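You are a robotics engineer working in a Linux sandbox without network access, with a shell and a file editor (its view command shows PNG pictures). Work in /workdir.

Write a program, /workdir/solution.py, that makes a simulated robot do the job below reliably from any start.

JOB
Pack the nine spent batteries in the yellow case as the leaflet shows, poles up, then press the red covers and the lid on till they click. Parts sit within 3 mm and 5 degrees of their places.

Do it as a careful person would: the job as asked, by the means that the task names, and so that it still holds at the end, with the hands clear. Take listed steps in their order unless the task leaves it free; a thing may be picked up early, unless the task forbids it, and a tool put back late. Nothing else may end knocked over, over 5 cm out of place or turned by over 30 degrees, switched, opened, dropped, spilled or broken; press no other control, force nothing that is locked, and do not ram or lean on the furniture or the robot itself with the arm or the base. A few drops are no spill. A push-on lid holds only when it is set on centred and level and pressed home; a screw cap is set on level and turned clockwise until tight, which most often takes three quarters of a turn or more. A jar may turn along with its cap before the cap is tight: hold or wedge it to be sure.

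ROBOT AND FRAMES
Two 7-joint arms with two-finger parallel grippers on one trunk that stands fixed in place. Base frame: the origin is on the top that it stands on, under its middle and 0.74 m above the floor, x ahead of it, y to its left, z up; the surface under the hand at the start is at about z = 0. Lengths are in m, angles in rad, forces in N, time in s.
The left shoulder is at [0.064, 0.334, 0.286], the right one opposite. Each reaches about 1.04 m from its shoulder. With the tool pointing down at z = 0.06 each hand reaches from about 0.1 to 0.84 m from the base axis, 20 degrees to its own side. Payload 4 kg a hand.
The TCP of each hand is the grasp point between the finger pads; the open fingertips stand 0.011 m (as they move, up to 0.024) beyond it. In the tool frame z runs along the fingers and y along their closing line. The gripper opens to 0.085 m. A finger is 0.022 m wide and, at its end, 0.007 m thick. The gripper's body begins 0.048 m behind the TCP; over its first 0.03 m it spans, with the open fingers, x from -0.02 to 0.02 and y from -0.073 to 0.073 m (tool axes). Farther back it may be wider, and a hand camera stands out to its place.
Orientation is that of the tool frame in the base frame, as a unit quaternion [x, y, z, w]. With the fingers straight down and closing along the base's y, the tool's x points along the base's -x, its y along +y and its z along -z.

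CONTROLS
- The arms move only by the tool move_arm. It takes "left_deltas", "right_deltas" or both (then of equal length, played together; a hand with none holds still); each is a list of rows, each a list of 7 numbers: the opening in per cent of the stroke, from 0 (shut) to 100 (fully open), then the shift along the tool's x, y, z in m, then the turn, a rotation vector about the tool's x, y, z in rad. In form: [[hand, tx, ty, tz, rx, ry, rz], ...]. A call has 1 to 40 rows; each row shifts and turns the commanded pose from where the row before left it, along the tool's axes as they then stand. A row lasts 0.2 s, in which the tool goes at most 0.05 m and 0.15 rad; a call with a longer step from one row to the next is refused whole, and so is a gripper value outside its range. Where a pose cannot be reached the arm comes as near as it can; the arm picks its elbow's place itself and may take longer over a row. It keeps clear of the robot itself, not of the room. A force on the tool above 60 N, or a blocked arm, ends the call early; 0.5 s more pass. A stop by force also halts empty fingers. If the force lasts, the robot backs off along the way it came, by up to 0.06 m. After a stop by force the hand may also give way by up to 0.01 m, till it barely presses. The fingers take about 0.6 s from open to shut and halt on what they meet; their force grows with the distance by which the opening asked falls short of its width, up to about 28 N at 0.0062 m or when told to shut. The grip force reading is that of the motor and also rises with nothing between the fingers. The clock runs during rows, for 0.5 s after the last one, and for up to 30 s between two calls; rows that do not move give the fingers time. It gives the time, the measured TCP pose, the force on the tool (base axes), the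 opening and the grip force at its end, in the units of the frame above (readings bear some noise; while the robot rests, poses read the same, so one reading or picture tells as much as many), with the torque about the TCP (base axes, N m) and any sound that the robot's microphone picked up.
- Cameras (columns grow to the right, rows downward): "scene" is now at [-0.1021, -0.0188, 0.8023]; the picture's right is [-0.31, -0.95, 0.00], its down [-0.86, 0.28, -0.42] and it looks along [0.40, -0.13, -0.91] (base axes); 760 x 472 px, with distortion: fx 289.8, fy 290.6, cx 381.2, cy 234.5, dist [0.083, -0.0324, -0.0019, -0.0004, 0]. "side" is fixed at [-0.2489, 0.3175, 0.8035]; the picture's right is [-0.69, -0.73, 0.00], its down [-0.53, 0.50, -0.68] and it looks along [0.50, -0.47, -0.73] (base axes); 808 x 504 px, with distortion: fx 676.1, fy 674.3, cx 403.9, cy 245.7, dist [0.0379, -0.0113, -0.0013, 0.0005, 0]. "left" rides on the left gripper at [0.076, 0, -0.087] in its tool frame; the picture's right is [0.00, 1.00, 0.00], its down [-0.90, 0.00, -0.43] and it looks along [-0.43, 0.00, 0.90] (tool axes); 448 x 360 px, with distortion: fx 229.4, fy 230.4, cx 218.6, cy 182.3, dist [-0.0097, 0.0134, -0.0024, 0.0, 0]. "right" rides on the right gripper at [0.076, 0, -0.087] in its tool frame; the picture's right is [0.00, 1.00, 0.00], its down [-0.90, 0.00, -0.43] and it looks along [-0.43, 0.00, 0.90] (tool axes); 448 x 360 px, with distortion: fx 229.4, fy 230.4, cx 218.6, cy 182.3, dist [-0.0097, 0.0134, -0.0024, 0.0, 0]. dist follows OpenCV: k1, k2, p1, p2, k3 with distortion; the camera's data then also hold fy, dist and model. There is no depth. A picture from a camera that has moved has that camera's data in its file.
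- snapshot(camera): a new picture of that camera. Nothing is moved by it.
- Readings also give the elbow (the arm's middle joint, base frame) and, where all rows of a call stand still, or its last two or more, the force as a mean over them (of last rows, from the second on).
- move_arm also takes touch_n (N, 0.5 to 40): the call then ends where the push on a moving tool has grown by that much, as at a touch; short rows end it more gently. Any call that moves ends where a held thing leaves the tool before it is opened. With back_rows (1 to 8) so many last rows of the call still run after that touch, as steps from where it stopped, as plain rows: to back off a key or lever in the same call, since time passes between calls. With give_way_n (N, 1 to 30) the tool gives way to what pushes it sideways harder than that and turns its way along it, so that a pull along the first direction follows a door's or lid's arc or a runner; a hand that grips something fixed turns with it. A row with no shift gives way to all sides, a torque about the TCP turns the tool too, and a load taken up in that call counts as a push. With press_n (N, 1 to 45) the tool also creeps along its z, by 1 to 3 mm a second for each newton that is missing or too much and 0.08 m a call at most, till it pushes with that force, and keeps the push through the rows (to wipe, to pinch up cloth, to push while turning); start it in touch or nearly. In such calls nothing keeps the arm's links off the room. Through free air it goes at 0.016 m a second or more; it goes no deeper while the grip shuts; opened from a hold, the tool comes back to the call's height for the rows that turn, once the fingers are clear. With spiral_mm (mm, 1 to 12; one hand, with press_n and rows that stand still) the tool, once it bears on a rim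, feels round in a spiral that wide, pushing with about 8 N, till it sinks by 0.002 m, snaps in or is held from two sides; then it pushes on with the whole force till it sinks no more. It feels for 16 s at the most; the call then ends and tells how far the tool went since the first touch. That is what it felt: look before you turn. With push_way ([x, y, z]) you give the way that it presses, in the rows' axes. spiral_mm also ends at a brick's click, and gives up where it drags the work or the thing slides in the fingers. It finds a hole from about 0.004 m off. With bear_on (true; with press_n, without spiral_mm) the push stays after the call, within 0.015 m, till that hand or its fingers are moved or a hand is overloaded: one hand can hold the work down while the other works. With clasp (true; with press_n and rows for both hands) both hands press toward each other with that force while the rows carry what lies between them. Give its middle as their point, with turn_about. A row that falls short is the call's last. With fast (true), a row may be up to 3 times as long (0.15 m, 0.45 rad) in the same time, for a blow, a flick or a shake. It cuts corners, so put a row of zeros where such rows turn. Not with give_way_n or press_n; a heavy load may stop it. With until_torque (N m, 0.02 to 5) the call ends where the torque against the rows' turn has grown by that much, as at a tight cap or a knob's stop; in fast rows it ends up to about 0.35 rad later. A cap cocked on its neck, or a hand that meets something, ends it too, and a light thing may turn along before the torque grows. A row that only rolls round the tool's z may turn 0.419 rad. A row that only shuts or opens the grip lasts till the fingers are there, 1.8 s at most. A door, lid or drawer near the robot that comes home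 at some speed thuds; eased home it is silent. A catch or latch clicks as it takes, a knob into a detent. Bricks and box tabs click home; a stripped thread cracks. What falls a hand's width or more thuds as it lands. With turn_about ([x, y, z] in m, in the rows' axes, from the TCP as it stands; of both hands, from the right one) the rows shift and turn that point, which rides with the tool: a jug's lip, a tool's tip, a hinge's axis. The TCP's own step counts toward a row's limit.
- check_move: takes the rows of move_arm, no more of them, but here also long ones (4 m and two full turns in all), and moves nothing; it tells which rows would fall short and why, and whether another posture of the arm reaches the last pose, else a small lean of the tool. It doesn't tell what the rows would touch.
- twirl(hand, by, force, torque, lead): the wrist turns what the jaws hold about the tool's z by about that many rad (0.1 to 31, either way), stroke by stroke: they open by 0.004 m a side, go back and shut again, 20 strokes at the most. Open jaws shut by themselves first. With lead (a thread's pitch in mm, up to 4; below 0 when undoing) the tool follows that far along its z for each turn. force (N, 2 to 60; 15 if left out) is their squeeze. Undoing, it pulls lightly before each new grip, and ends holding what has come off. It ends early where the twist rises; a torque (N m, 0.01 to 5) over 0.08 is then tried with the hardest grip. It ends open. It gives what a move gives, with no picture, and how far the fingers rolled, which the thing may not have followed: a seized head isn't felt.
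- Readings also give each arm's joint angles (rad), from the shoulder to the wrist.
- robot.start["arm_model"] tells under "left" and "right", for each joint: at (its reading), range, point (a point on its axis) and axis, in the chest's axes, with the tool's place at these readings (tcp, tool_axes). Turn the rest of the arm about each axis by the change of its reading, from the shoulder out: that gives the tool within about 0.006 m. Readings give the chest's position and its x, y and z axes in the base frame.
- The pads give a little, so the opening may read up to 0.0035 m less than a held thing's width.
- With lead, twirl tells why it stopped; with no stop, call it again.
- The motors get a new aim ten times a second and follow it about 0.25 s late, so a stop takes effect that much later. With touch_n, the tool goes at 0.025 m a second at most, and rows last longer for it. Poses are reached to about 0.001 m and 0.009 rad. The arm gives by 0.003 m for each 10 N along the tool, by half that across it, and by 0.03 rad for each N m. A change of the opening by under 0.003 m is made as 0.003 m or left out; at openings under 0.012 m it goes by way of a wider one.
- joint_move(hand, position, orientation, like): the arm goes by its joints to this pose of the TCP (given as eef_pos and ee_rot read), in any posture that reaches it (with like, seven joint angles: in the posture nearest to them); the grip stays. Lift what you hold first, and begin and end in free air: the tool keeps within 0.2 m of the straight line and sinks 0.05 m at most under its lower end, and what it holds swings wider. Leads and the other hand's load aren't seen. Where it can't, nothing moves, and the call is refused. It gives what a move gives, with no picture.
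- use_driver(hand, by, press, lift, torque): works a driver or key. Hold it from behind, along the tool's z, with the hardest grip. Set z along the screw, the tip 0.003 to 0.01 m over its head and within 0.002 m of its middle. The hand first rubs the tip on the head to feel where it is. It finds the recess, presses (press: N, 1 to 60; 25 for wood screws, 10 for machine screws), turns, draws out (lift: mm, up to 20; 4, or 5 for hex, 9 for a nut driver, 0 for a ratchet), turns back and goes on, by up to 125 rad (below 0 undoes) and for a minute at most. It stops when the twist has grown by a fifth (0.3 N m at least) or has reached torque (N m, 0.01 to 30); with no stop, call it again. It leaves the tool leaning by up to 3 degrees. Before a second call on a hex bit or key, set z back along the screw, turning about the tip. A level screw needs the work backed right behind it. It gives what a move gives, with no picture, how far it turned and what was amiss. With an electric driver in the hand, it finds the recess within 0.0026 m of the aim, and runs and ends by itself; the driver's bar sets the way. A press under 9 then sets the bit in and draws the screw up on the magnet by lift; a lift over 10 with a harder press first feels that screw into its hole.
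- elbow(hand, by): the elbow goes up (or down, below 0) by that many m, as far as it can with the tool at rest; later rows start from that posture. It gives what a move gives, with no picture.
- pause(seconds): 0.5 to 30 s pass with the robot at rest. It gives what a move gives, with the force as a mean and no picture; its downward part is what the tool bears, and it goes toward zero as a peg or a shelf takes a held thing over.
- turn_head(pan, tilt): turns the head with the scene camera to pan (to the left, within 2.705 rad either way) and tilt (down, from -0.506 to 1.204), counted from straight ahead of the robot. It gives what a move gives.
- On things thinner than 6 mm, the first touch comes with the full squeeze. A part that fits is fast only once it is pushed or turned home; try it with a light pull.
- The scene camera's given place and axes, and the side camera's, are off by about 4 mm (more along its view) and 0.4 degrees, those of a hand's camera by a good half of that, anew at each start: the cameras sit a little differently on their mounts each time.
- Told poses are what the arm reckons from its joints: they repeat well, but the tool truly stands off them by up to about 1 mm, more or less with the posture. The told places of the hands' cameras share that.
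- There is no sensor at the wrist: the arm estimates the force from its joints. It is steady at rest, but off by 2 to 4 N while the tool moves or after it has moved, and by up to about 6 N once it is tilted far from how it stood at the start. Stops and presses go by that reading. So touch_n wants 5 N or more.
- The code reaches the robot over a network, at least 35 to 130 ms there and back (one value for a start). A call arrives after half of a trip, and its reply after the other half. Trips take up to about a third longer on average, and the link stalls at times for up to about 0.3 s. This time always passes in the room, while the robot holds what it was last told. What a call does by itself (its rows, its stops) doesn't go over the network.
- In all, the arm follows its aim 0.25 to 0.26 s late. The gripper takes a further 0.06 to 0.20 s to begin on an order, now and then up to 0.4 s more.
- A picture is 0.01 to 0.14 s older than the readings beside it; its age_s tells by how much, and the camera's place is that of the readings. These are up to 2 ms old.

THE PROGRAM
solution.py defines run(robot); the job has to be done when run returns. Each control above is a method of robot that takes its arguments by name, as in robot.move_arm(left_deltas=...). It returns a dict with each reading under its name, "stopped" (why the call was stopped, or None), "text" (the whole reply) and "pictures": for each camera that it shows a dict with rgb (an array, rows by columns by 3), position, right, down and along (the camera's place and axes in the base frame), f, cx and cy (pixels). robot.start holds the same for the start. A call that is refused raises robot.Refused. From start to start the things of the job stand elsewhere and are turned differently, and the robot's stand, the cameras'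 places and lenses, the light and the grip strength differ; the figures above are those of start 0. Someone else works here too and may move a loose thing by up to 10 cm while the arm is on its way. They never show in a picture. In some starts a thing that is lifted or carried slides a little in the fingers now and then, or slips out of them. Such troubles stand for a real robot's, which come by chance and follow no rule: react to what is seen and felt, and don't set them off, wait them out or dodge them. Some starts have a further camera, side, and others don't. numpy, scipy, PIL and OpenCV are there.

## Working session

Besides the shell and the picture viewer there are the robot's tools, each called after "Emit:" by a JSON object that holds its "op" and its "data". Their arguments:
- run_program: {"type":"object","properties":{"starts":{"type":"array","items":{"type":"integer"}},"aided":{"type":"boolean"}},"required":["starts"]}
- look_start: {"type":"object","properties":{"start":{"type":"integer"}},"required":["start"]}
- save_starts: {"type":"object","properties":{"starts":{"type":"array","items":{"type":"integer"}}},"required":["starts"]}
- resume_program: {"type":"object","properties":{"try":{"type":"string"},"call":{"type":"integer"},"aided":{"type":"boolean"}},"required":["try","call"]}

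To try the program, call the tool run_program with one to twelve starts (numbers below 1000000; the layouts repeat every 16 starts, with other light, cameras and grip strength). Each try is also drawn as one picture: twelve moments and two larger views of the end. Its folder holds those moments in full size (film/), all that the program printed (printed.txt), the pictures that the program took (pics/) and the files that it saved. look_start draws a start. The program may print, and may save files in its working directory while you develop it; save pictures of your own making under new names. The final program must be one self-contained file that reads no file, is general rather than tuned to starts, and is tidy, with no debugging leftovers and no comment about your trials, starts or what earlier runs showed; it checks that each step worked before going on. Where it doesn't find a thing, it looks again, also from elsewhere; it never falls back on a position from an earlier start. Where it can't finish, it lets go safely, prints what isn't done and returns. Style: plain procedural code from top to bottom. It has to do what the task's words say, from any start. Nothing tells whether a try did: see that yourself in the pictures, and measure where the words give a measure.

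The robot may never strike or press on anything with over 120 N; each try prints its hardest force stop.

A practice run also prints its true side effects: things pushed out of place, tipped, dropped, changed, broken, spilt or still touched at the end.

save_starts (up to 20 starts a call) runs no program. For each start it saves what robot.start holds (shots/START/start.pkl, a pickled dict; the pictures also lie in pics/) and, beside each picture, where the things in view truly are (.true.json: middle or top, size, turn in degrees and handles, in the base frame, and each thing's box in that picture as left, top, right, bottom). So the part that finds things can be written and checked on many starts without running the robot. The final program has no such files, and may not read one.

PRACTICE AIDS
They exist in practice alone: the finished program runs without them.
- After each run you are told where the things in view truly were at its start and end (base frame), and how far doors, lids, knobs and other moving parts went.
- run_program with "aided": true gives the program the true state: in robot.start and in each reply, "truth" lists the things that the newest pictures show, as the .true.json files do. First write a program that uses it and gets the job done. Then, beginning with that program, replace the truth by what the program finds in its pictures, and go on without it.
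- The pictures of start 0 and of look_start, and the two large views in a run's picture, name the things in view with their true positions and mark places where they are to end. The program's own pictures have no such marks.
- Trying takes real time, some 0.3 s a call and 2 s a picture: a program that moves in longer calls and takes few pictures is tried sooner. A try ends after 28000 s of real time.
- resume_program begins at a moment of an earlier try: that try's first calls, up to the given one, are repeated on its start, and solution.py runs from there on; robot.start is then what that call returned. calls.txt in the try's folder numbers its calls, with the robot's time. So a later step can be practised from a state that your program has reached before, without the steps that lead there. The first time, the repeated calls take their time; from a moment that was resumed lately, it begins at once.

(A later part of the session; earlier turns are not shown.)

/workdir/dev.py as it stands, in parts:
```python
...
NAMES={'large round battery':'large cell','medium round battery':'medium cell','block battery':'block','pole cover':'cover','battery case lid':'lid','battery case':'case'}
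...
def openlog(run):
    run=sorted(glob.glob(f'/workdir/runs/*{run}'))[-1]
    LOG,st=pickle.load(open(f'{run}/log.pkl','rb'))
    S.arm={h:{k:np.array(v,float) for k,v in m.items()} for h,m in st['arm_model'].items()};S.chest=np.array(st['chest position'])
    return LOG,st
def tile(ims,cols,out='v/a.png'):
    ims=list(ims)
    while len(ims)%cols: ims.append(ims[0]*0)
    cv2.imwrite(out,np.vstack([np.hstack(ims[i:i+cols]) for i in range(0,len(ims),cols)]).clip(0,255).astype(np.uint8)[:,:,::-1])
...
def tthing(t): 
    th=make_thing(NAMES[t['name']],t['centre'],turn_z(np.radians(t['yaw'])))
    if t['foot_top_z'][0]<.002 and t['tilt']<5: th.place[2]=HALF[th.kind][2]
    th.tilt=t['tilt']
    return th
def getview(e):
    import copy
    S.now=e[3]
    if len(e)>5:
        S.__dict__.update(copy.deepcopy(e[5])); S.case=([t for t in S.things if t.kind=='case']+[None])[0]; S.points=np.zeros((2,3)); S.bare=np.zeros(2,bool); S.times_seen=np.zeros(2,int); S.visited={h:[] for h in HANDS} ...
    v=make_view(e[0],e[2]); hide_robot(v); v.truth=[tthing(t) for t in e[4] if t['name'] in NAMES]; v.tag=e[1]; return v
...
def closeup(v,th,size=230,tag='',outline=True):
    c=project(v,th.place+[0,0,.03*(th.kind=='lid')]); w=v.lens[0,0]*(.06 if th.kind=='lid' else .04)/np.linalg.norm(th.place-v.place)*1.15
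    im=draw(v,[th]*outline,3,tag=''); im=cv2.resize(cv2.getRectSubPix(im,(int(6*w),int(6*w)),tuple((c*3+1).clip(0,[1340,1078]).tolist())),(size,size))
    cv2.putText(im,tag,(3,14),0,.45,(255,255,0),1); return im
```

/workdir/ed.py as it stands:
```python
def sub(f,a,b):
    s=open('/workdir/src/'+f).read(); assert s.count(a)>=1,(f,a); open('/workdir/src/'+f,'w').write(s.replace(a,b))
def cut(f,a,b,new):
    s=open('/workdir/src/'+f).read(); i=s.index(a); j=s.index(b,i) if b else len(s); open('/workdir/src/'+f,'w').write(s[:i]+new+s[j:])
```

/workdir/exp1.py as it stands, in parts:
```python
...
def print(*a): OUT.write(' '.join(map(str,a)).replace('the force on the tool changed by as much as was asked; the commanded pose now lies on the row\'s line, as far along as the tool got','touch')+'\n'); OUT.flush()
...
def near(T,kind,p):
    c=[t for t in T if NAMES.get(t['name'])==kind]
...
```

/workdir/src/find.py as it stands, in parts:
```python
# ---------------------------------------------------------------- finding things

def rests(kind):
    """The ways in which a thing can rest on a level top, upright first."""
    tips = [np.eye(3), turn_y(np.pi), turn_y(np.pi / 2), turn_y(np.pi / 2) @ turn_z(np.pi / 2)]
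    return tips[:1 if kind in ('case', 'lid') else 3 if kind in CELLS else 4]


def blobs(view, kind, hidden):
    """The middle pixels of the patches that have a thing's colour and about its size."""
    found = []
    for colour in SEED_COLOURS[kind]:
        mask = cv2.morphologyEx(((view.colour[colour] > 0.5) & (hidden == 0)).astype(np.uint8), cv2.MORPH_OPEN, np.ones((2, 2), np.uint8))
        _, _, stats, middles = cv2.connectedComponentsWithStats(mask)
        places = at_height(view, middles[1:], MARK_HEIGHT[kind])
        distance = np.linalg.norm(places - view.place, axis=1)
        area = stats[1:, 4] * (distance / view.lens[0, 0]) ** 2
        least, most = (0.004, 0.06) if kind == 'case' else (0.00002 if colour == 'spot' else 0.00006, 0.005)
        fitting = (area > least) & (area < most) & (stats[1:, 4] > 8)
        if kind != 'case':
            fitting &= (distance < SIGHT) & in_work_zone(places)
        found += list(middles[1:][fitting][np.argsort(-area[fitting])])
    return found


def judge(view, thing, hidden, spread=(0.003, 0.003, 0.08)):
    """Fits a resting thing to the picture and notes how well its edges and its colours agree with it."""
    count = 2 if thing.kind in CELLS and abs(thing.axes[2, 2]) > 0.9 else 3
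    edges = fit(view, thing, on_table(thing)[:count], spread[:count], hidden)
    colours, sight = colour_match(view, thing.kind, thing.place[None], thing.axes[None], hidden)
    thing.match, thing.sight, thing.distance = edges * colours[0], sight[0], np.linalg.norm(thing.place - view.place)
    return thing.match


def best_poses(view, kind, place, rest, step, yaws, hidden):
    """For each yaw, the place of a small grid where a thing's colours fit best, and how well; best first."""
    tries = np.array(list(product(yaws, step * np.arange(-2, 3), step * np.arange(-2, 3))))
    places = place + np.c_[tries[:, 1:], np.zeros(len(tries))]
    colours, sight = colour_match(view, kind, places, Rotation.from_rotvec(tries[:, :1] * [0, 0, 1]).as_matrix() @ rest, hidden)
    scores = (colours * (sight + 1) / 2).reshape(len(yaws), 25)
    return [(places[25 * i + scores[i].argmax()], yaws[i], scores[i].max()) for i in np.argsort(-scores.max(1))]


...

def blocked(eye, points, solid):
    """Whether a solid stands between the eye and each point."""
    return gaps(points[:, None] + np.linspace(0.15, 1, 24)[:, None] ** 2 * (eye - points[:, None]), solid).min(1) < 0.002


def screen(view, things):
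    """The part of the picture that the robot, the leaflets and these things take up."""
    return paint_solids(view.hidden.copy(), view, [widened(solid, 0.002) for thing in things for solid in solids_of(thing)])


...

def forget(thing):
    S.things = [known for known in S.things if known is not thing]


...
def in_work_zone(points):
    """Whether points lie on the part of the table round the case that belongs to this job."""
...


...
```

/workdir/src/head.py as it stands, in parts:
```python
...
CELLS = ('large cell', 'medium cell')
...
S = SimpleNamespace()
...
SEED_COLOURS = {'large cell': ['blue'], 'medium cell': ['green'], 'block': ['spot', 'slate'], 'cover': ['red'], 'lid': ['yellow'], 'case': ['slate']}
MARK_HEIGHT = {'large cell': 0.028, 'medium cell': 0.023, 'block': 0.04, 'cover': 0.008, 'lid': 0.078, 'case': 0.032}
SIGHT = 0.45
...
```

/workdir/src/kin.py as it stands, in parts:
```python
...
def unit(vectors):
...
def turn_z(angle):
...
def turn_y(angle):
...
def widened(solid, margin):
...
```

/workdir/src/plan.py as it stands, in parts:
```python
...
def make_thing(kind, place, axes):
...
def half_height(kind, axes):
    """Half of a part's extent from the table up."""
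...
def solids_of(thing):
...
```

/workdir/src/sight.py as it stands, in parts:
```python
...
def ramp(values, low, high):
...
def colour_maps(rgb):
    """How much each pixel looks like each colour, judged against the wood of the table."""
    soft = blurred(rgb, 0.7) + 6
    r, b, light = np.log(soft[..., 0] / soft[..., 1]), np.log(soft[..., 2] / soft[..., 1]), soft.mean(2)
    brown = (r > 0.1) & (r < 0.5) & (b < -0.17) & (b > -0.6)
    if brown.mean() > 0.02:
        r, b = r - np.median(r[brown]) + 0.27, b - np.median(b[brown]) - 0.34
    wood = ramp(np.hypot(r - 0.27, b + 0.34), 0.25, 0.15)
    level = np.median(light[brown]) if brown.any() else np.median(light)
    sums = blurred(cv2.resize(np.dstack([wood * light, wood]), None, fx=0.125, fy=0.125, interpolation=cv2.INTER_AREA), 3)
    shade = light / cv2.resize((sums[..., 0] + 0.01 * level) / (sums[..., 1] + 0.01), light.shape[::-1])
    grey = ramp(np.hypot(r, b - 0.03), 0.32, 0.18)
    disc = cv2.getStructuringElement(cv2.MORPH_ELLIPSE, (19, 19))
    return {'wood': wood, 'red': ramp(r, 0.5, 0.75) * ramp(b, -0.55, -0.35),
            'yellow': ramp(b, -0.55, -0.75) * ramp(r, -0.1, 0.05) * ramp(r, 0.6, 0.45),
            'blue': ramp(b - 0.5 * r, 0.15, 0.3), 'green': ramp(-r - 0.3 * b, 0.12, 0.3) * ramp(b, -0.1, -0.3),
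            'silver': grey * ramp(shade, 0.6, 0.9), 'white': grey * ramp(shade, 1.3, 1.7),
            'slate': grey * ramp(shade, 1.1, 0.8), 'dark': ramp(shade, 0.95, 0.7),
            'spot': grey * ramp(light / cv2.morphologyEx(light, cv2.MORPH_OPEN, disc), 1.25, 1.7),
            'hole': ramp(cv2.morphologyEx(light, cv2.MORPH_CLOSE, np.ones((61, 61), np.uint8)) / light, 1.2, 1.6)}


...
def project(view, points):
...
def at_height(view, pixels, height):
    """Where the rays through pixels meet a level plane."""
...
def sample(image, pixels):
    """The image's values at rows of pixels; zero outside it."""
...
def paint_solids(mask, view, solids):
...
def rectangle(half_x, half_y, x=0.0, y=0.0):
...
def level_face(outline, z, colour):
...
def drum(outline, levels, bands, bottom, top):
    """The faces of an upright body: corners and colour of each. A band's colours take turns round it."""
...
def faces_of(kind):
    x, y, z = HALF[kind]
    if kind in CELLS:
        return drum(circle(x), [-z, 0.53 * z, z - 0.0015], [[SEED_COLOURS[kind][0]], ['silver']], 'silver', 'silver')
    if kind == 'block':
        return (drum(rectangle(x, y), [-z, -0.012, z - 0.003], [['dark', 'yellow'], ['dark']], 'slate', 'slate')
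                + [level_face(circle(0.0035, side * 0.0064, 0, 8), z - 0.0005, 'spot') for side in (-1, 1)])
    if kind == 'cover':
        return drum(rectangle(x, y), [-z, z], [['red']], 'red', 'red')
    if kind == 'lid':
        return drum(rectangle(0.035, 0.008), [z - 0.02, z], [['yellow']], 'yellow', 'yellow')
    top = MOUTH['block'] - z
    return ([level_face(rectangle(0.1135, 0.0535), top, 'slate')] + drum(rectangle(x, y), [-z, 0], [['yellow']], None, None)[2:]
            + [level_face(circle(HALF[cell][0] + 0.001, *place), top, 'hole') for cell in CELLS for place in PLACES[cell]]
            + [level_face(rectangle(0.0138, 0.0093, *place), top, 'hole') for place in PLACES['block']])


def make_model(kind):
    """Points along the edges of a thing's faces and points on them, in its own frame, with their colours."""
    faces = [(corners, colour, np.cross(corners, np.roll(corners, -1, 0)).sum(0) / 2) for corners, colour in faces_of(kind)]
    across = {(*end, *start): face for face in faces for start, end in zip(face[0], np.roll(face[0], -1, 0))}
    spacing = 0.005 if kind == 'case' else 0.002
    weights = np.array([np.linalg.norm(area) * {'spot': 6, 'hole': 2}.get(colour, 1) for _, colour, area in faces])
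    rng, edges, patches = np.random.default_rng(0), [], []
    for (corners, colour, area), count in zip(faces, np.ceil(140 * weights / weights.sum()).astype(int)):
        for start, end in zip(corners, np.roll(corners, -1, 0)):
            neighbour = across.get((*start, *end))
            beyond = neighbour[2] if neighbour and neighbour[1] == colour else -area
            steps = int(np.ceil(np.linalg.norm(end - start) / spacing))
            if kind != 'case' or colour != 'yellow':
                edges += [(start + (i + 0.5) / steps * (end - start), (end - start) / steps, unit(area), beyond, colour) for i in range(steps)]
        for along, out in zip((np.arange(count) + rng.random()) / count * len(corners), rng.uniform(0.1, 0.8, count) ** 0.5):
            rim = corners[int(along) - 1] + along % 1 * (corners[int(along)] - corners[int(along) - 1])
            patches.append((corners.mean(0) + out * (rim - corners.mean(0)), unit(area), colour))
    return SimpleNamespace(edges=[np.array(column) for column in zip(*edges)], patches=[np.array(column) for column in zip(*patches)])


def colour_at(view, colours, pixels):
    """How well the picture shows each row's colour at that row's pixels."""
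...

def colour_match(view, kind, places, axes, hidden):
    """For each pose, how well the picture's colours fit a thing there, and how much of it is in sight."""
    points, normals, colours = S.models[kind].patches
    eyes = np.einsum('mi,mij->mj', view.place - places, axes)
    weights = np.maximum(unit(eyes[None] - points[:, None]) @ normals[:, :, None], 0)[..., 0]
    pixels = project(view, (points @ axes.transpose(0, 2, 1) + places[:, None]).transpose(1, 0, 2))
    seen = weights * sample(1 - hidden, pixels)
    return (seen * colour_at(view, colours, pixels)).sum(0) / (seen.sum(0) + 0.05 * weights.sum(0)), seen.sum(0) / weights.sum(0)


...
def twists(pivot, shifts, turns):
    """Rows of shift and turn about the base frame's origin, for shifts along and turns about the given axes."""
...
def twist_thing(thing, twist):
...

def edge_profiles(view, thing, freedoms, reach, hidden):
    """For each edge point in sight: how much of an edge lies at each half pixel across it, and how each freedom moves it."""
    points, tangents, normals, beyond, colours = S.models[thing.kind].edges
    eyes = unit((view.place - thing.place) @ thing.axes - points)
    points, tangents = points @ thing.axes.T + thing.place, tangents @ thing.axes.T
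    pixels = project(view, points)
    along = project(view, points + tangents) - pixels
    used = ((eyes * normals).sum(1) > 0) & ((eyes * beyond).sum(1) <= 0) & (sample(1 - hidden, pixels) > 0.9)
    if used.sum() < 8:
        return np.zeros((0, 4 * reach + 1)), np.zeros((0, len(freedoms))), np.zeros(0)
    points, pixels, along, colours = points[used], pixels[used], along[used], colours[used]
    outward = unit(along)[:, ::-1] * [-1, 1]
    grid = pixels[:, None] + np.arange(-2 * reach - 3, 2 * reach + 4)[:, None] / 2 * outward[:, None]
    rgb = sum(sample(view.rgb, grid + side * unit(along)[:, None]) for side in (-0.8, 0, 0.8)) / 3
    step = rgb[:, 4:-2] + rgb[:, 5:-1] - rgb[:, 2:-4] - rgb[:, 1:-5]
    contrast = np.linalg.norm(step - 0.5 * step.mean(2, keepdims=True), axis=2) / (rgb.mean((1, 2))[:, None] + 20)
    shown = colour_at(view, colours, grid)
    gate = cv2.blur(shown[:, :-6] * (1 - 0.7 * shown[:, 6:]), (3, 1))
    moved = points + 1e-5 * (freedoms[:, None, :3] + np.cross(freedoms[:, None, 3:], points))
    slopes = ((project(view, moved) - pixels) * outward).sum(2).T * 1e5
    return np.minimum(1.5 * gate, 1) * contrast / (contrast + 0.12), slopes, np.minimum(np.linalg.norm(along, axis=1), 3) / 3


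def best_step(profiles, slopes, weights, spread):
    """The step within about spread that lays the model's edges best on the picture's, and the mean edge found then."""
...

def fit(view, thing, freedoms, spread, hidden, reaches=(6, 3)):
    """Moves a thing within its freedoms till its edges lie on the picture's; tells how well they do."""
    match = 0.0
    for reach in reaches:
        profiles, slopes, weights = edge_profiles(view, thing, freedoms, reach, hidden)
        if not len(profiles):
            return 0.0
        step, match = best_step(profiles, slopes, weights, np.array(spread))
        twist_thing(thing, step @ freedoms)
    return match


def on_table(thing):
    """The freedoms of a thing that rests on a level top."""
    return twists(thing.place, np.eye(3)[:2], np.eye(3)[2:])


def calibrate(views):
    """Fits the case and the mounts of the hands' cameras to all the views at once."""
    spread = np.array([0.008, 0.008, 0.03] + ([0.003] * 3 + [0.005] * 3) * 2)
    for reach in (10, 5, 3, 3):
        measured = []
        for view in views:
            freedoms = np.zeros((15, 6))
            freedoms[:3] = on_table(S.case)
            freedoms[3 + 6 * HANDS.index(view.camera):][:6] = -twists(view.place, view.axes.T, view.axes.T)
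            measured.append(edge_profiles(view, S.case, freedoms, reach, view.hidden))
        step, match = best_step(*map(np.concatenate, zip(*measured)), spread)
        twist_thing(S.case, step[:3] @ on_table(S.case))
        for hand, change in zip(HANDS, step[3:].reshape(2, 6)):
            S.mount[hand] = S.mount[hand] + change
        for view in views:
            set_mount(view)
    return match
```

View /workdir/v/a.png

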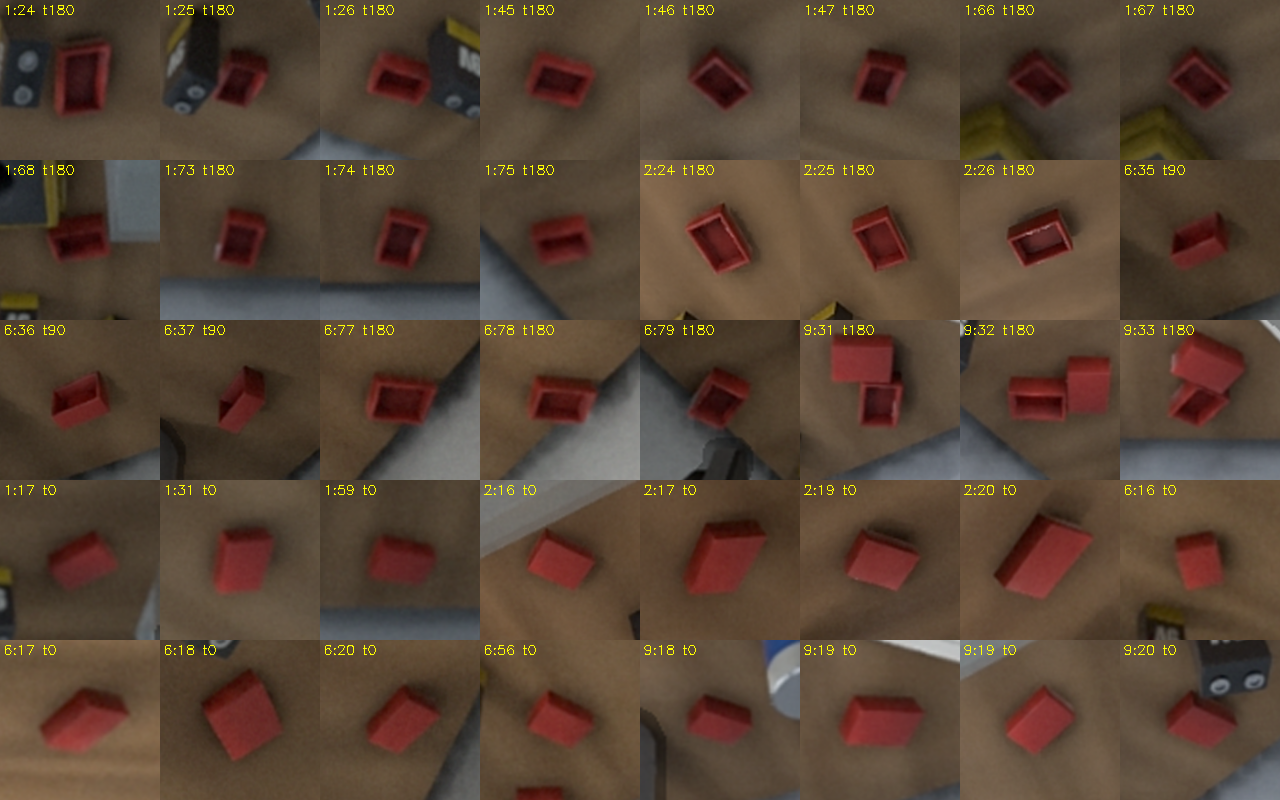

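```bash
cd /workdir && python3 t10.py block t 3; cp v/a.png v/b.png; python3 t10.py 'large cell' t 4;  cp v/a.png v/c.png; python3 t10.py 'medium cell' t 4; python3 -c "
import cv2,numpy as np
cv2.imwrite('v/a.png',np.vstack([cv2.imread('v/b.png'),cv2.imread('v/c.png')[:160],cv2.imread('v/a.png')[:160]]))"
```

```text
36
8
8
```

View /workdir/v/a.png

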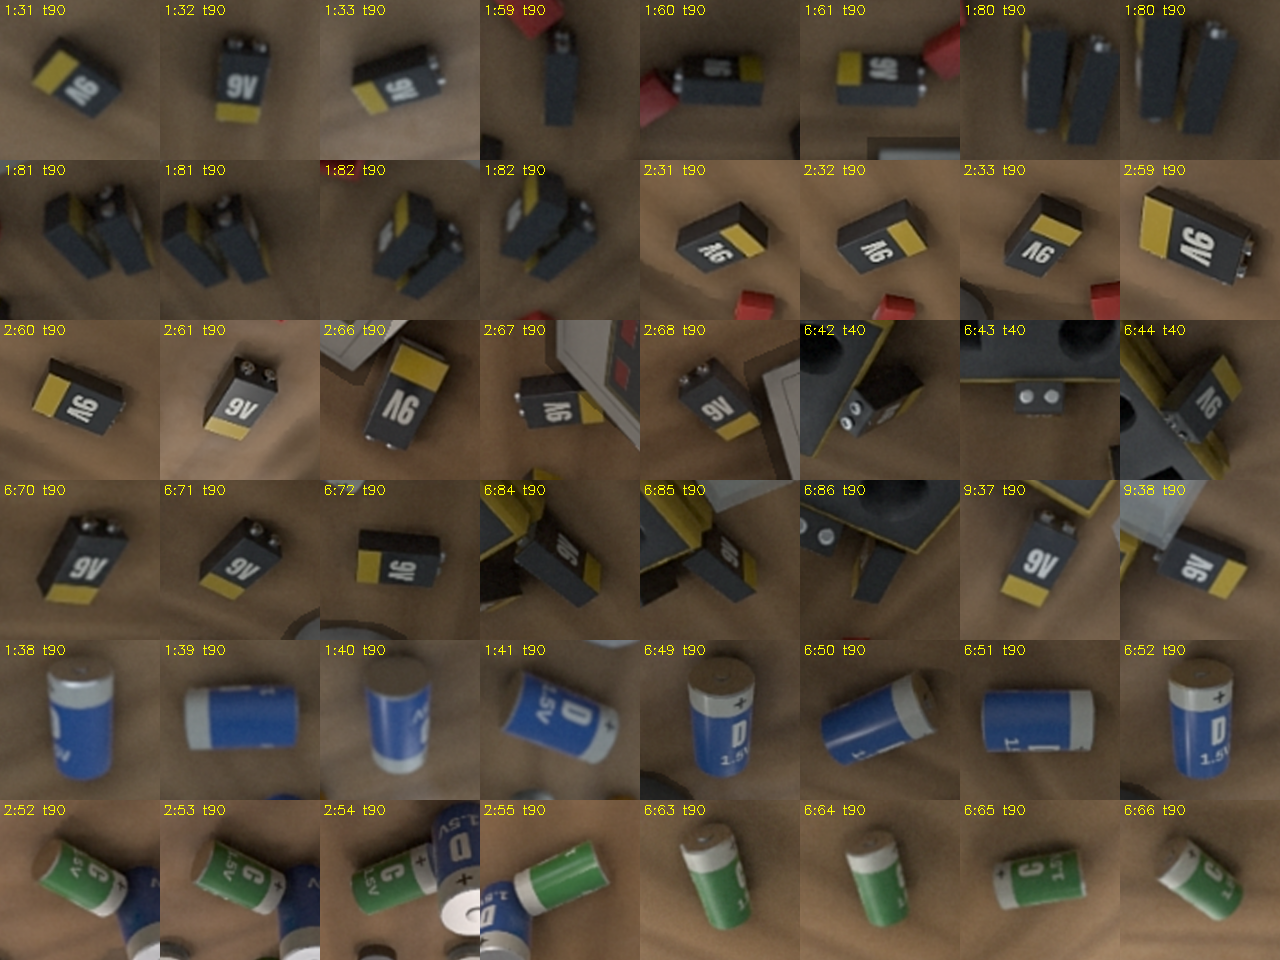

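```bash
cd /workdir && cp -r src src_v1 && cat > e1.py <<'EOF'
from ed import *
sub('sight.py',"""    disc = cv2.getStructuringElement(cv2.MORPH_ELLIPSE, (19, 19))
    return {'wood': wood, 'red': ramp(r, 0.5, 0.75) * ramp(b, -0.55, -0.35),
""","""    disc, square = cv2.getStructuringElement(cv2.MORPH_ELLIPSE, (19, 19)), np.ones((61, 61), np.uint8)
    red, glow = ramp(r, 0.5, 0.75) * ramp(b, -0.55, -0.35), np.maximum(soft[..., 0] - soft[..., 1], 1)
    sunken = ramp(cv2.morphologyEx(glow, cv2.MORPH_CLOSE, square) / glow, 1.15, 1.4)
    return {'wood': wood, 'red': red, 'hollow': red * sunken, 'flat': red * (1 - sunken),
""")
sub('sight.py',"'silver': grey * ramp(shade, 0.6, 0.9), 'white': grey * ramp(shade, 1.3, 1.7),\n            'slate'","'silver': grey * ramp(shade, 0.6, 0.9), 'slate'")
sub('sight.py',"cv2.MORPH_CLOSE, np.ones((61, 61), np.uint8)) / light","cv2.MORPH_CLOSE, square) / light")
sub('sight.py',"return drum(rectangle(x, y), [-z, z], [['red']], 'red', 'red')","return drum(rectangle(x, y), [-z, z], [['red']], 'red', 'flat') + [level_face(rectangle(x - 0.003, y - 0.003)[::-1], -z, 'hollow')]")
sub('sight.py',"{'spot': 6, 'hole': 2}","{'spot': 6, 'hole': 2, 'hollow': 2}")
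cut('sight.py','def colour_match','# ------',
'''def colour_match(views, kind, places, axes):
    """For each pose, how well the pictures' colours fit a thing there, and how much of it is in sight."""
    points, normals, colours = S.models[kind].patches
    fitting = seen = facing = 0
    for view in views:
        eyes = np.einsum('mi,mij->mj', view.place - places, axes)
        weights = np.maximum(unit(eyes[None] - points[:, None]) @ normals[:, :, None], 0)[..., 0]
        pixels = project(view, (points @ axes.transpose(0, 2, 1) + places[:, None]).transpose(1, 0, 2))
        shown = weights * sample(1 - view.hidden, pixels)
        fitting, seen, facing = fitting + (shown * colour_at(view, colours, pixels)).sum(0), seen + shown.sum(0), facing + weights.sum(0)
    return fitting / (seen + (0.01 if kind == 'case' else 0.05) * facing), seen / facing


''')
sub('sight.py',"def edge_profiles(view, thing, freedoms, reach, hidden):","def edge_profiles(view, thing, freedoms, reach):")
sub('sight.py',"(sample(1 - hidden, pixels) > 0.9)","(sample(1 - view.hidden, pixels) > 0.9)")
cut('sight.py','def fit(','def on_table',
'''def fit(views, thing, freedoms, spread):
    """Moves a thing within its freedoms till its edges lie on the pictures'; tells how well they do."""
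    match = 0.0
    for reach in (6, 3):
        profiles, slopes, weights = map(np.concatenate, zip(*[edge_profiles(view, thing, freedoms, reach) for view in views]))
        if not len(profiles):
            return 0.0
        step, match = best_step(profiles, slopes, weights, np.array(spread))
        twist_thing(thing, step @ freedoms)
    return match


''')
sub('sight.py',"edge_profiles(view, S.case, freedoms, reach, view.hidden)","edge_profiles(view, S.case, freedoms, reach)")

cut('find.py','def rests','def blocked',
'''def rests(kind):
    """The ways in which a thing can rest flat on a level top, upright first."""
    tips = [np.eye(3), turn_y(np.pi), turn_y(np.pi / 2), turn_y(np.pi / 2) @ turn_z(np.pi / 2)]
    return tips[:1 if kind in ('case', 'lid') else 3 if kind in CELLS else 4]


def slants(kind):
    """Ways in which a part can lean against something."""
    return [turn_y(tilt) @ turn_z(spin) for tilt in np.radians([20, 45, 70, 110, 135, 160]) for spin in (0, np.pi / 2)[:1 if kind in CELLS else 2]]


def blobs(view, kind):
    """The middle pixels of the patches that have a thing's colour and about its size."""
    found = []
    for colour in SEED_COLOURS[kind]:
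        mask = ((view.colour[colour] > 0.5) & (view.hidden == 0)).astype(np.uint8)
        _, _, stats, middles = cv2.connectedComponentsWithStats(cv2.morphologyEx(mask, cv2.MORPH_OPEN, np.ones((2, 2), np.uint8)))
        places = at_height(view, middles[1:], MARK_HEIGHT[kind])
        distance = np.linalg.norm(places - view.place, axis=1)
        area = stats[1:, 4] * (distance / view.lens[0, 0]) ** 2
        least, most = (0.004, 0.06) if kind == 'case' else (0.00002 if colour == 'spot' else 0.00006, 0.005)
        fitting = (area > least) & (area < most) & (stats[1:, 4] > 8)
        if kind != 'case':
            fitting &= (distance < SIGHT) & in_work_zone(places)
        found += list(middles[1:][fitting][np.argsort(-area[fitting])])
    return found


def judge(views, thing, spread=(0.003, 0.003, 0.08)):
    """Fits a thing to the pictures and notes how well its edges and its colours agree with them.

    spread tells how far it may shift along x and y and turn about z; then, if given, shift along z and turn about x and y.
    """
    freedoms = np.vstack([on_table(thing), twists(thing.place, np.eye(3)[2:], np.eye(3)[:2])])
    count = 2 if thing.kind in CELLS and abs(thing.axes[2, 2]) > 0.99 and len(spread) == 3 else len(spread)
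    edges = fit(views, thing, freedoms[:count], spread[:count])
    colours, sight = colour_match(views, thing.kind, thing.place[None], thing.axes[None])
    thing.match, thing.sight = edges * colours[0], sight[0]
    thing.distance = min(np.linalg.norm(thing.place - view.place) for view in views)
    return thing.match


def best_poses(views, kind, place, rest, step, yaws):
    """For each yaw, the place of a small grid where a thing's colours fit best, and how well; best first."""
    tries = np.array(list(product(yaws, step * np.arange(-2, 3), step * np.arange(-2, 3))))
    places = place + np.c_[tries[:, 1:], np.zeros(len(tries))]
    colours, sight = colour_match(views, kind, places, Rotation.from_rotvec(tries[:, :1] * [0, 0, 1]).as_matrix() @ rest)
    scores = (colours * (sight + 1) / 2).reshape(len(yaws), 25)
    return [(places[25 * i + scores[i].argmax()], yaws[i], scores[i].max()) for i in np.argsort(-scores.max(1))]


def locate(views, kind, near, rest, floor=0.0):
    """The thing that best explains the pictures near a place, resting in the given way."""
    step = 0.02 if kind == 'case' else 0.007
    place = np.r_[near[:2], floor + half_height(kind, rest)]
    standing = abs(rest[2, 2]) > 0.99
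    yaws = np.arange(1 if standing and kind in CELLS else 12 if standing and kind != 'case' else 24) * np.pi / 12
    found = [make_thing(kind, place, rest)]
    for start, yaw, score in best_poses(views, kind, place, rest, step, yaws)[:4]:
        if score > 0.25:
            start, yaw, _ = best_poses(views, kind, start, rest, 0.35 * step, yaw + np.array([0, -0.09, 0.09])[:len(yaws)])[0]
            found.append(make_thing(kind, start, turn_z(yaw) @ rest))
            judge(views, found[-1], (0.004, 0.004, 0.04) if kind == 'case' else (0.003, 0.003, 0.08))
    return best_of(found)


def explain(view, kind, pixel, rest):
    """The thing that best explains a patch, resting on the table in the given way."""
    return locate([view], kind, at_height(view, pixel, MARK_HEIGHT[kind] if rest[2, 2] > 0.5 else half_height(kind, rest)), rest)


def best_of(things):
    return max(things, key=lambda thing: thing.match)


''')
cut('find.py','def screen(','def forget',
'''def screened(view, things):
    """The same picture with these things hidden too."""
    hidden = paint_solids(view.hidden.copy(), view, [widened(solid, 0.002) for thing in things for solid in solids_of(thing)])
    return SimpleNamespace(**{**vars(view), 'hidden': hidden})


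def screened_before(view, thing):
    """The same picture with all that stands before a thing hidden."""
    points = S.models[thing.kind].edges[0][::5] @ thing.axes.T + thing.place
    points = points[points[:, 2] > (0.034 if thing.home is not None else -1)]
    return screened(view, [front for front in S.things if front is not thing
                           and any(blocked(view.place, points, solid).any() for solid in solids_of(front))])


''')
EOF
python3 e1.py && cat > t11.py <<'EOF'
# joint fits on the dropped parts
exec(open('dev.py').read())
def cases():
  for run in ('016_start1','016_start2','016_start6','016_start9'):
    LOG,st=openlog(run); seen={}
    for i,e in enumerate(LOG):
        if e[0]=='scene' or 'look_at' not in e[1]: continue
        v=None
        for t in e[4]:
            if NAMES.get(t['name']) in ('cover','block',*CELLS):
                v=v or getview(e); th=tthing(t); p=project(v,th.place); key=(th.kind,*np.round(th.place[:2],2),t['tilt']//10)
                if np.linalg.norm(th.place-v.place)<.34 and 130<p[0]<310 and 90<p[1]<190:
                    others=[o for o in v.truth if np.linalg.norm(o.place-th.place)>.001 and o.tilt<5]; S.things=others
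                    seen.setdefault(key,[th,t,[],[]]); seen[key][2].append(screened_before(v,th)); seen[key][3].append(i)
    for th,t,vs,ii in seen.values():
        if len(vs)>=3: yield run,th,t,vs[-3:],ii[-3:]
if __name__=='__main__':
  ims=[]
  for run,th,t,vs,ii in cases():
    t0=time.time(); near=th.place+[.006,-.005,0]
    F=[locate(vs,th.kind,near,r) for r in rests(th.kind)]; b=best_of(F); 
    G=[locate(vs,th.kind,near,r) for r in slants(th.kind)]; G=sorted(G,key=lambda g:-g.match)[:3]
    for g in G:
        for _ in range(2): judge(vs,g,(.003,.003,.1,.003,.15,.15))
    g=best_of(G)
    flip=make_thing(th.kind,b.place,b.axes@turn_y(np.pi)); judge(vs,flip)
    print(run[-1],ii,th.kind[:6],'tilt',t['tilt'],np.array([f.match for f in F]).round(2),f'flip {flip.match:.2f} got',round(np.degrees(np.arccos(b.axes[2,2]))),'err',((b.place-t['centre'])*1e3).round(0),f'slant {g.match:.2f}',round(np.degrees(np.arccos(g.axes[2,2]))),f'{time.time()-t0:.1f}s')
EOF
python3 t11.py
```

```text
1 [59, 60, 61] block tilt 0 [0.42 0.14 0.09 0.1 ] flip 0.14 got 0 err [-0.  0.  0.] slant 0.42 2 1.9s
1 [27, 67, 80] block tilt 0 [0.36 0.16 0.13 0.12] flip 0.16 got 0 err [ 0. -0.  0.] slant 0.37 1 2.0s/workdir/t11.py:27: RuntimeWarning: invalid value encountered in arccos
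  print(run[-1],ii,th.kind[:6],'tilt',t['tilt'],np.array([f.match for f in F]).round(2),f'flip {flip.match:.2f} got',round(np.degrees(np.arccos(b.axes[2,2]))),'err',((b.place-t['centre'])*1e3).round(0),f'slant {g.match:.2f}',round(np.degrees(np.arccos(g.axes[2,2]))),f'{time.time()-t0:.1f}s')
Traceback (most recent call last):
  File "/workdir/t11.py", line 27, in <module>
    print(run[-1],ii,th.kind[:6],'tilt',t['tilt'],np.array([f.match for f in F]).round(2),f'flip {flip.match:.2f} got',round(np.degrees(np.arccos(b.axes[2,2]))),'err',((b.place-t['centre'])*1e3).round(0),f'slant {g.match:.2f}',round(np.degrees(np.arccos(g.axes[2,2]))),f'{time.time()-t0:.1f}s')
                                                                                                                       ~~~~~^^^^^^^^^^^^^^^^^^^^^^^^^^^^^^^^^^^^
ValueError: cannot convert float NaN to integer
```

```bash
cd /workdir && sed -i 's/np.arccos(b.axes\[2,2\])/np.arccos(b.axes[2,2].clip(-1,1))/; s/np.arccos(g.axes\[2,2\])/np.arccos(g.axes[2,2].clip(-1,1))/' t11.py && python3 t11.py
```

```text
1 [59, 60, 61] block tilt 0 [0.42 0.14 0.09 0.1 ] flip 0.14 got 0 err [-0.  0.  0.] slant 0.42 2 1.8s
1 [27, 67, 80] block tilt 0 [0.36 0.16 0.13 0.12] flip 0.16 got 0 err [ 0. -0.  0.] slant 0.37 1 1.9s
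1 [60, 61, 62] cover tilt 0 [0.46 0.2  0.13 0.25] flip 0.20 got 0 err [ 0.  1. -1.] slant 0.45 1 1.6s
1 [26, 27, 80] cover tilt 180 [0.33 0.45 0.17 0.29] flip 0.35 got 180 err [-0.  1. -0.] slant 0.46 175 1.4s
1 [33, 34, 47] block tilt 90 [0.05 0.1  0.09 0.36] flip 0.07 got 90 err [ 1.  0. -0.] slant 0.37 91 1.9s
1 [39, 40, 41] large  tilt 90 [0.05 0.07 0.49] flip 0.10 got 90 err [-0.  1. -0.] slant 0.50 91 1.2s
1 [46, 47, 48] cover tilt 180 [0.29 0.49 0.18 0.24] flip 0.29 got 180 err [ 0.  1. -0.] slant 0.54 176 1.5s
1 [53, 54, 55] medium tilt 0 [0.5  0.1  0.07] flip 0.10 got 0 err [-0.  1.  0.] slant 0.50 1 0.9s
1 [66, 68, 69] block tilt 90 [0.07 0.1  0.38 0.15] flip 0.20 got 90 err [0. 1. 0.] slant 0.39 89 2.0s
1 [69, 81, 82] cover tilt 180 [0.29 0.45 0.17 0.28] flip 0.29 got 180 err [-1.  1. -0.] slant 0.50 172 1.5s
1 [76, 80, 81] cover tilt 180 [0.34 0.48 0.19 0.25] flip 0.34 got 180 err [ 1.  0. -0.] slant 0.49 177 1.5s
1 [81, 82, 83] block tilt 90 [0.14 0.12 0.36 0.14] flip 0.11 got 90 err [1. 0. 0.] slant 0.36 91 1.9s
1 [81, 82, 83] block tilt 90 [0.13 0.12 0.27 0.14] flip 0.11 got 90 err [-21.   6.   0.] slant 0.36 91 1.9s
2 [16, 47, 48] block tilt 0 [0.48 0.17 0.12 0.1 ] flip 0.17 got 0 err [ 1. -0.  0.] slant 0.48 1 1.8s
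2 [47, 48, 66] cover tilt 0 [0.47 0.19 0.17 0.15] flip 0.19 got 0 err [ 0. -0. -1.] slant 0.46 23 1.4s
2 [24, 26, 27] block tilt 0 [0.5  0.14 0.11 0.13] flip 0.14 got 0 err [-1. -0.  0.] slant 0.49 1 1.9s
2 [53, 54, 55] large  tilt 0 [0.4  0.14 0.06] flip 0.14 got 0 err [ 0. -0. -1.] slant 0.41 2 1.1s
2 [19, 32, 33] cover tilt 0 [0.5  0.22 0.23 0.24] flip 0.22 got 0 err [-0. -0. -1.] slant 0.51 5 1.4s
2 [27, 59, 60] cover tilt 180 [0.3  0.51 0.26 0.31] flip 0.31 got 180 err [ 0.  0. -0.] slant 0.51 176 1.4s
2 [32, 33, 34] block tilt 90 [0.06 0.08 0.13 0.45] flip 0.08 got 90 err [-1.  0. -0.] slant 0.45 92 1.9s
2 [39, 40, 41] large  tilt 0 [0.48 0.15 0.05] flip 0.15 got 0 err [ 0.  0. -1.] slant 0.47 1 1.1s
2 [53, 54, 55] medium tilt 90 [0.05 0.04 0.44] flip 0.09 got 90 err [1. 0. 0.] slant 0.45 91 0.9s
2 [60, 61, 62] block tilt 90 [0.05 0.06 0.08 0.26] flip 0.05 got 90 err [ 1. -0. -0.] slant 0.27 89 1.8s
2 [67, 68, 69] block tilt 90 [0.04 0.06 0.11 0.38] flip 0.08 got 90 err [ 0. -0. -0.] slant 0.36 90 1.6s
6 [78, 79, 80] block tilt 0 [0.47 0.12 0.14 0.07] flip 0.14 got 0 err [-1.  0.  0.] slant 0.47 0 1.8s
6 [35, 57, 58] cover tilt 0 [0.49 0.24 0.11 0.24] flip 0.24 got 0 err [-0. -1. -1.] slant 0.50 1 1.4s
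6 [36, 37, 38] cover tilt 90 [0.32 0.16 0.25 0.48] flip 0.33 got 90 err [ 0. -1.  0.] slant 0.49 93 1.4s
6 [45, 85, 86] block tilt 40 [0.04 0.04 0.22 0.17] flip 0.08 got 90 err [  7.  10. -10.] slant 0.43 40 1.2s
6 [51, 52, 73] large  tilt 90 [0.06 0.07 0.37] flip 0.11 got 90 err [-0. -1. -0.] slant 0.40 89 1.1s
6 [80, 84, 85] cover tilt 0 [0.5  0.25 0.19 0.26] flip 0.25 got 0 err [ 0.  0. -1.] slant 0.50 5 1.5s
6 [64, 65, 66] medium tilt 90 [0.06 0.05 0.36] flip 0.07 got 90 err [0. 1. 0.] slant 0.35 87 0.9s
6 [71, 72, 73] block tilt 90 [0.04 0.07 0.08 0.37] flip 0.09 got 90 err [ 1. -0. -0.] slant 0.39 89 1.8s
6 [77, 78, 79] cover tilt 180 [0.3  0.46 0.22 0.25] flip 0.30 got 180 err [ 0.  1. -0.] slant 0.45 164 1.4s
6 [85, 86, 87] block tilt 90 [0.09 0.06 0.35 0.2 ] flip 0.15 got 90 err [-1.  0.  0.] slant 0.24 107 1.5s
9 [46, 47, 55] cover tilt 0 [0.52 0.24 0.2  0.28] flip 0.24 got 0 err [-1.  0. -1.] slant 0.53 1 1.4s
9 [24, 44, 45] block tilt 0 [0.48 0.14 0.15 0.14] flip 0.15 got 0 err [-1. -0.  0.] slant 0.51 1 1.8s
9 [54, 55, 56] cover tilt 0 [0.55 0.25 0.24 0.28] flip 0.25 got 0 err [-0. -0. -1.] slant 0.54 1 1.3s
9 [31, 32, 33] cover tilt 0 [0.54 0.44 0.23 0.25] flip 0.22 got 0 err [-0. -0. -1.] slant 0.53 6 1.4s
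9 [31, 32, 33] cover tilt 180 [0.36 0.48 0.2  0.25] flip 0.36 got 180 err [-0.  0. -0.] slant 0.48 178 1.2s
9 [38, 39, 40] block tilt 90 [0.03 0.05 0.11 0.17] flip 0.04 got 90 err [-1. -0. -0.] slant 0.19 90 1.8s
9 [45, 46, 47] large  tilt 0 [0.54 0.15 0.07] flip 0.16 got 0 err [-0. -1. -1.] slant 0.57 1 1.0s
9 [54, 55, 56] block tilt 90 [0.07 0.05 0.12 0.36] flip 0.05 got 90 err [-0.  0. -0.] slant 0.36 92 1.8s
```

```bash
cd /workdir && cat > t12.py <<'EOF'
__name__='x'
exec(open('t11.py').read())
C=[c for c in cases() if c[1].kind=='block']
for name,f in (('now',lambda c:c['dark']),('dull',lambda c:np.maximum(c['dark'],np.maximum(c['slate'],c['spot']))),('dull2',lambda c:np.maximum(c['dark'],np.maximum(c['slate'],c['silver'])))):
  out=[]
  for run,th,t,vs,ii in C:
    old=[v.colour['dark'] for v in vs]
    new=[f(v.colour) for v in vs]
    for v,n in zip(vs,new): v.colour['dark']=n
    F=sorted([locate(vs,th.kind,th.place+[.003,-.003,0],r) for r in rests(th.kind)],key=lambda f:-f.match)
    single=[judge([v],make_thing(th.kind,F[0].place,F[0].axes)) for v in vs]
    out.append(f"{t['tilt']}:{F[0].match:.2f}/{F[1].match:.2f}/{min(single):.2f}")
    if name=='now' and F[0].match<.28: 
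        ims=globals().setdefault('ims',[]); ims+= [closeup(v,F[0],200,str(ii)) for v in vs]
    for v,o in zip(vs,old): v.colour['dark']=o
  print(name,*out)
tile(ims,6)
EOF
python3 t12.py
```

```text
now 0:0.42/0.14/0.33 0:0.36/0.16/0.31 90:0.36/0.10/0.33 90:0.38/0.15/0.32 90:0.34/0.14/0.34 90:0.21/0.14/0.20 0:0.48/0.18/0.36 0:0.50/0.14/0.45 90:0.45/0.13/0.34 90:0.26/0.08/0.12 90:0.37/0.12/0.30 0:0.46/0.14/0.45 40:0.17/0.15/0.13 90:0.37/0.08/0.24 90:0.32/0.20/0.21 0:0.48/0.15/0.44 90:0.17/0.11/0.07 90:0.36/0.12/0.26
dull 0:0.44/0.16/0.37 0:0.38/0.17/0.32 90:0.40/0.15/0.38 90:0.43/0.16/0.35 90:0.40/0.17/0.35 90:0.37/0.14/0.35 0:0.49/0.19/0.36 0:0.51/0.16/0.44 90:0.51/0.17/0.42 90:0.31/0.10/0.17 90:0.45/0.15/0.36 0:0.46/0.16/0.47 40:0.32/0.25/0.27 90:0.41/0.12/0.27 90:0.46/0.29/0.38 0:0.52/0.18/0.48 90:0.24/0.13/0.13 90:0.42/0.17/0.33
dull2 0:0.45/0.16/0.38 0:0.39/0.18/0.35 90:0.40/0.15/0.38 90:0.43/0.16/0.35 90:0.40/0.17/0.35 90:0.37/0.14/0.35 0:0.49/0.19/0.36 0:0.52/0.16/0.44 90:0.52/0.17/0.42 90:0.34/0.11/0.23 90:0.45/0.17/0.36 0:0.45/0.16/0.46 40:0.31/0.22/0.35 90:0.41/0.12/0.27 90:0.46/0.29/0.38 0:0.52/0.18/0.49 90:0.32/0.15/0.22 90:0.42/0.18/0.34
```

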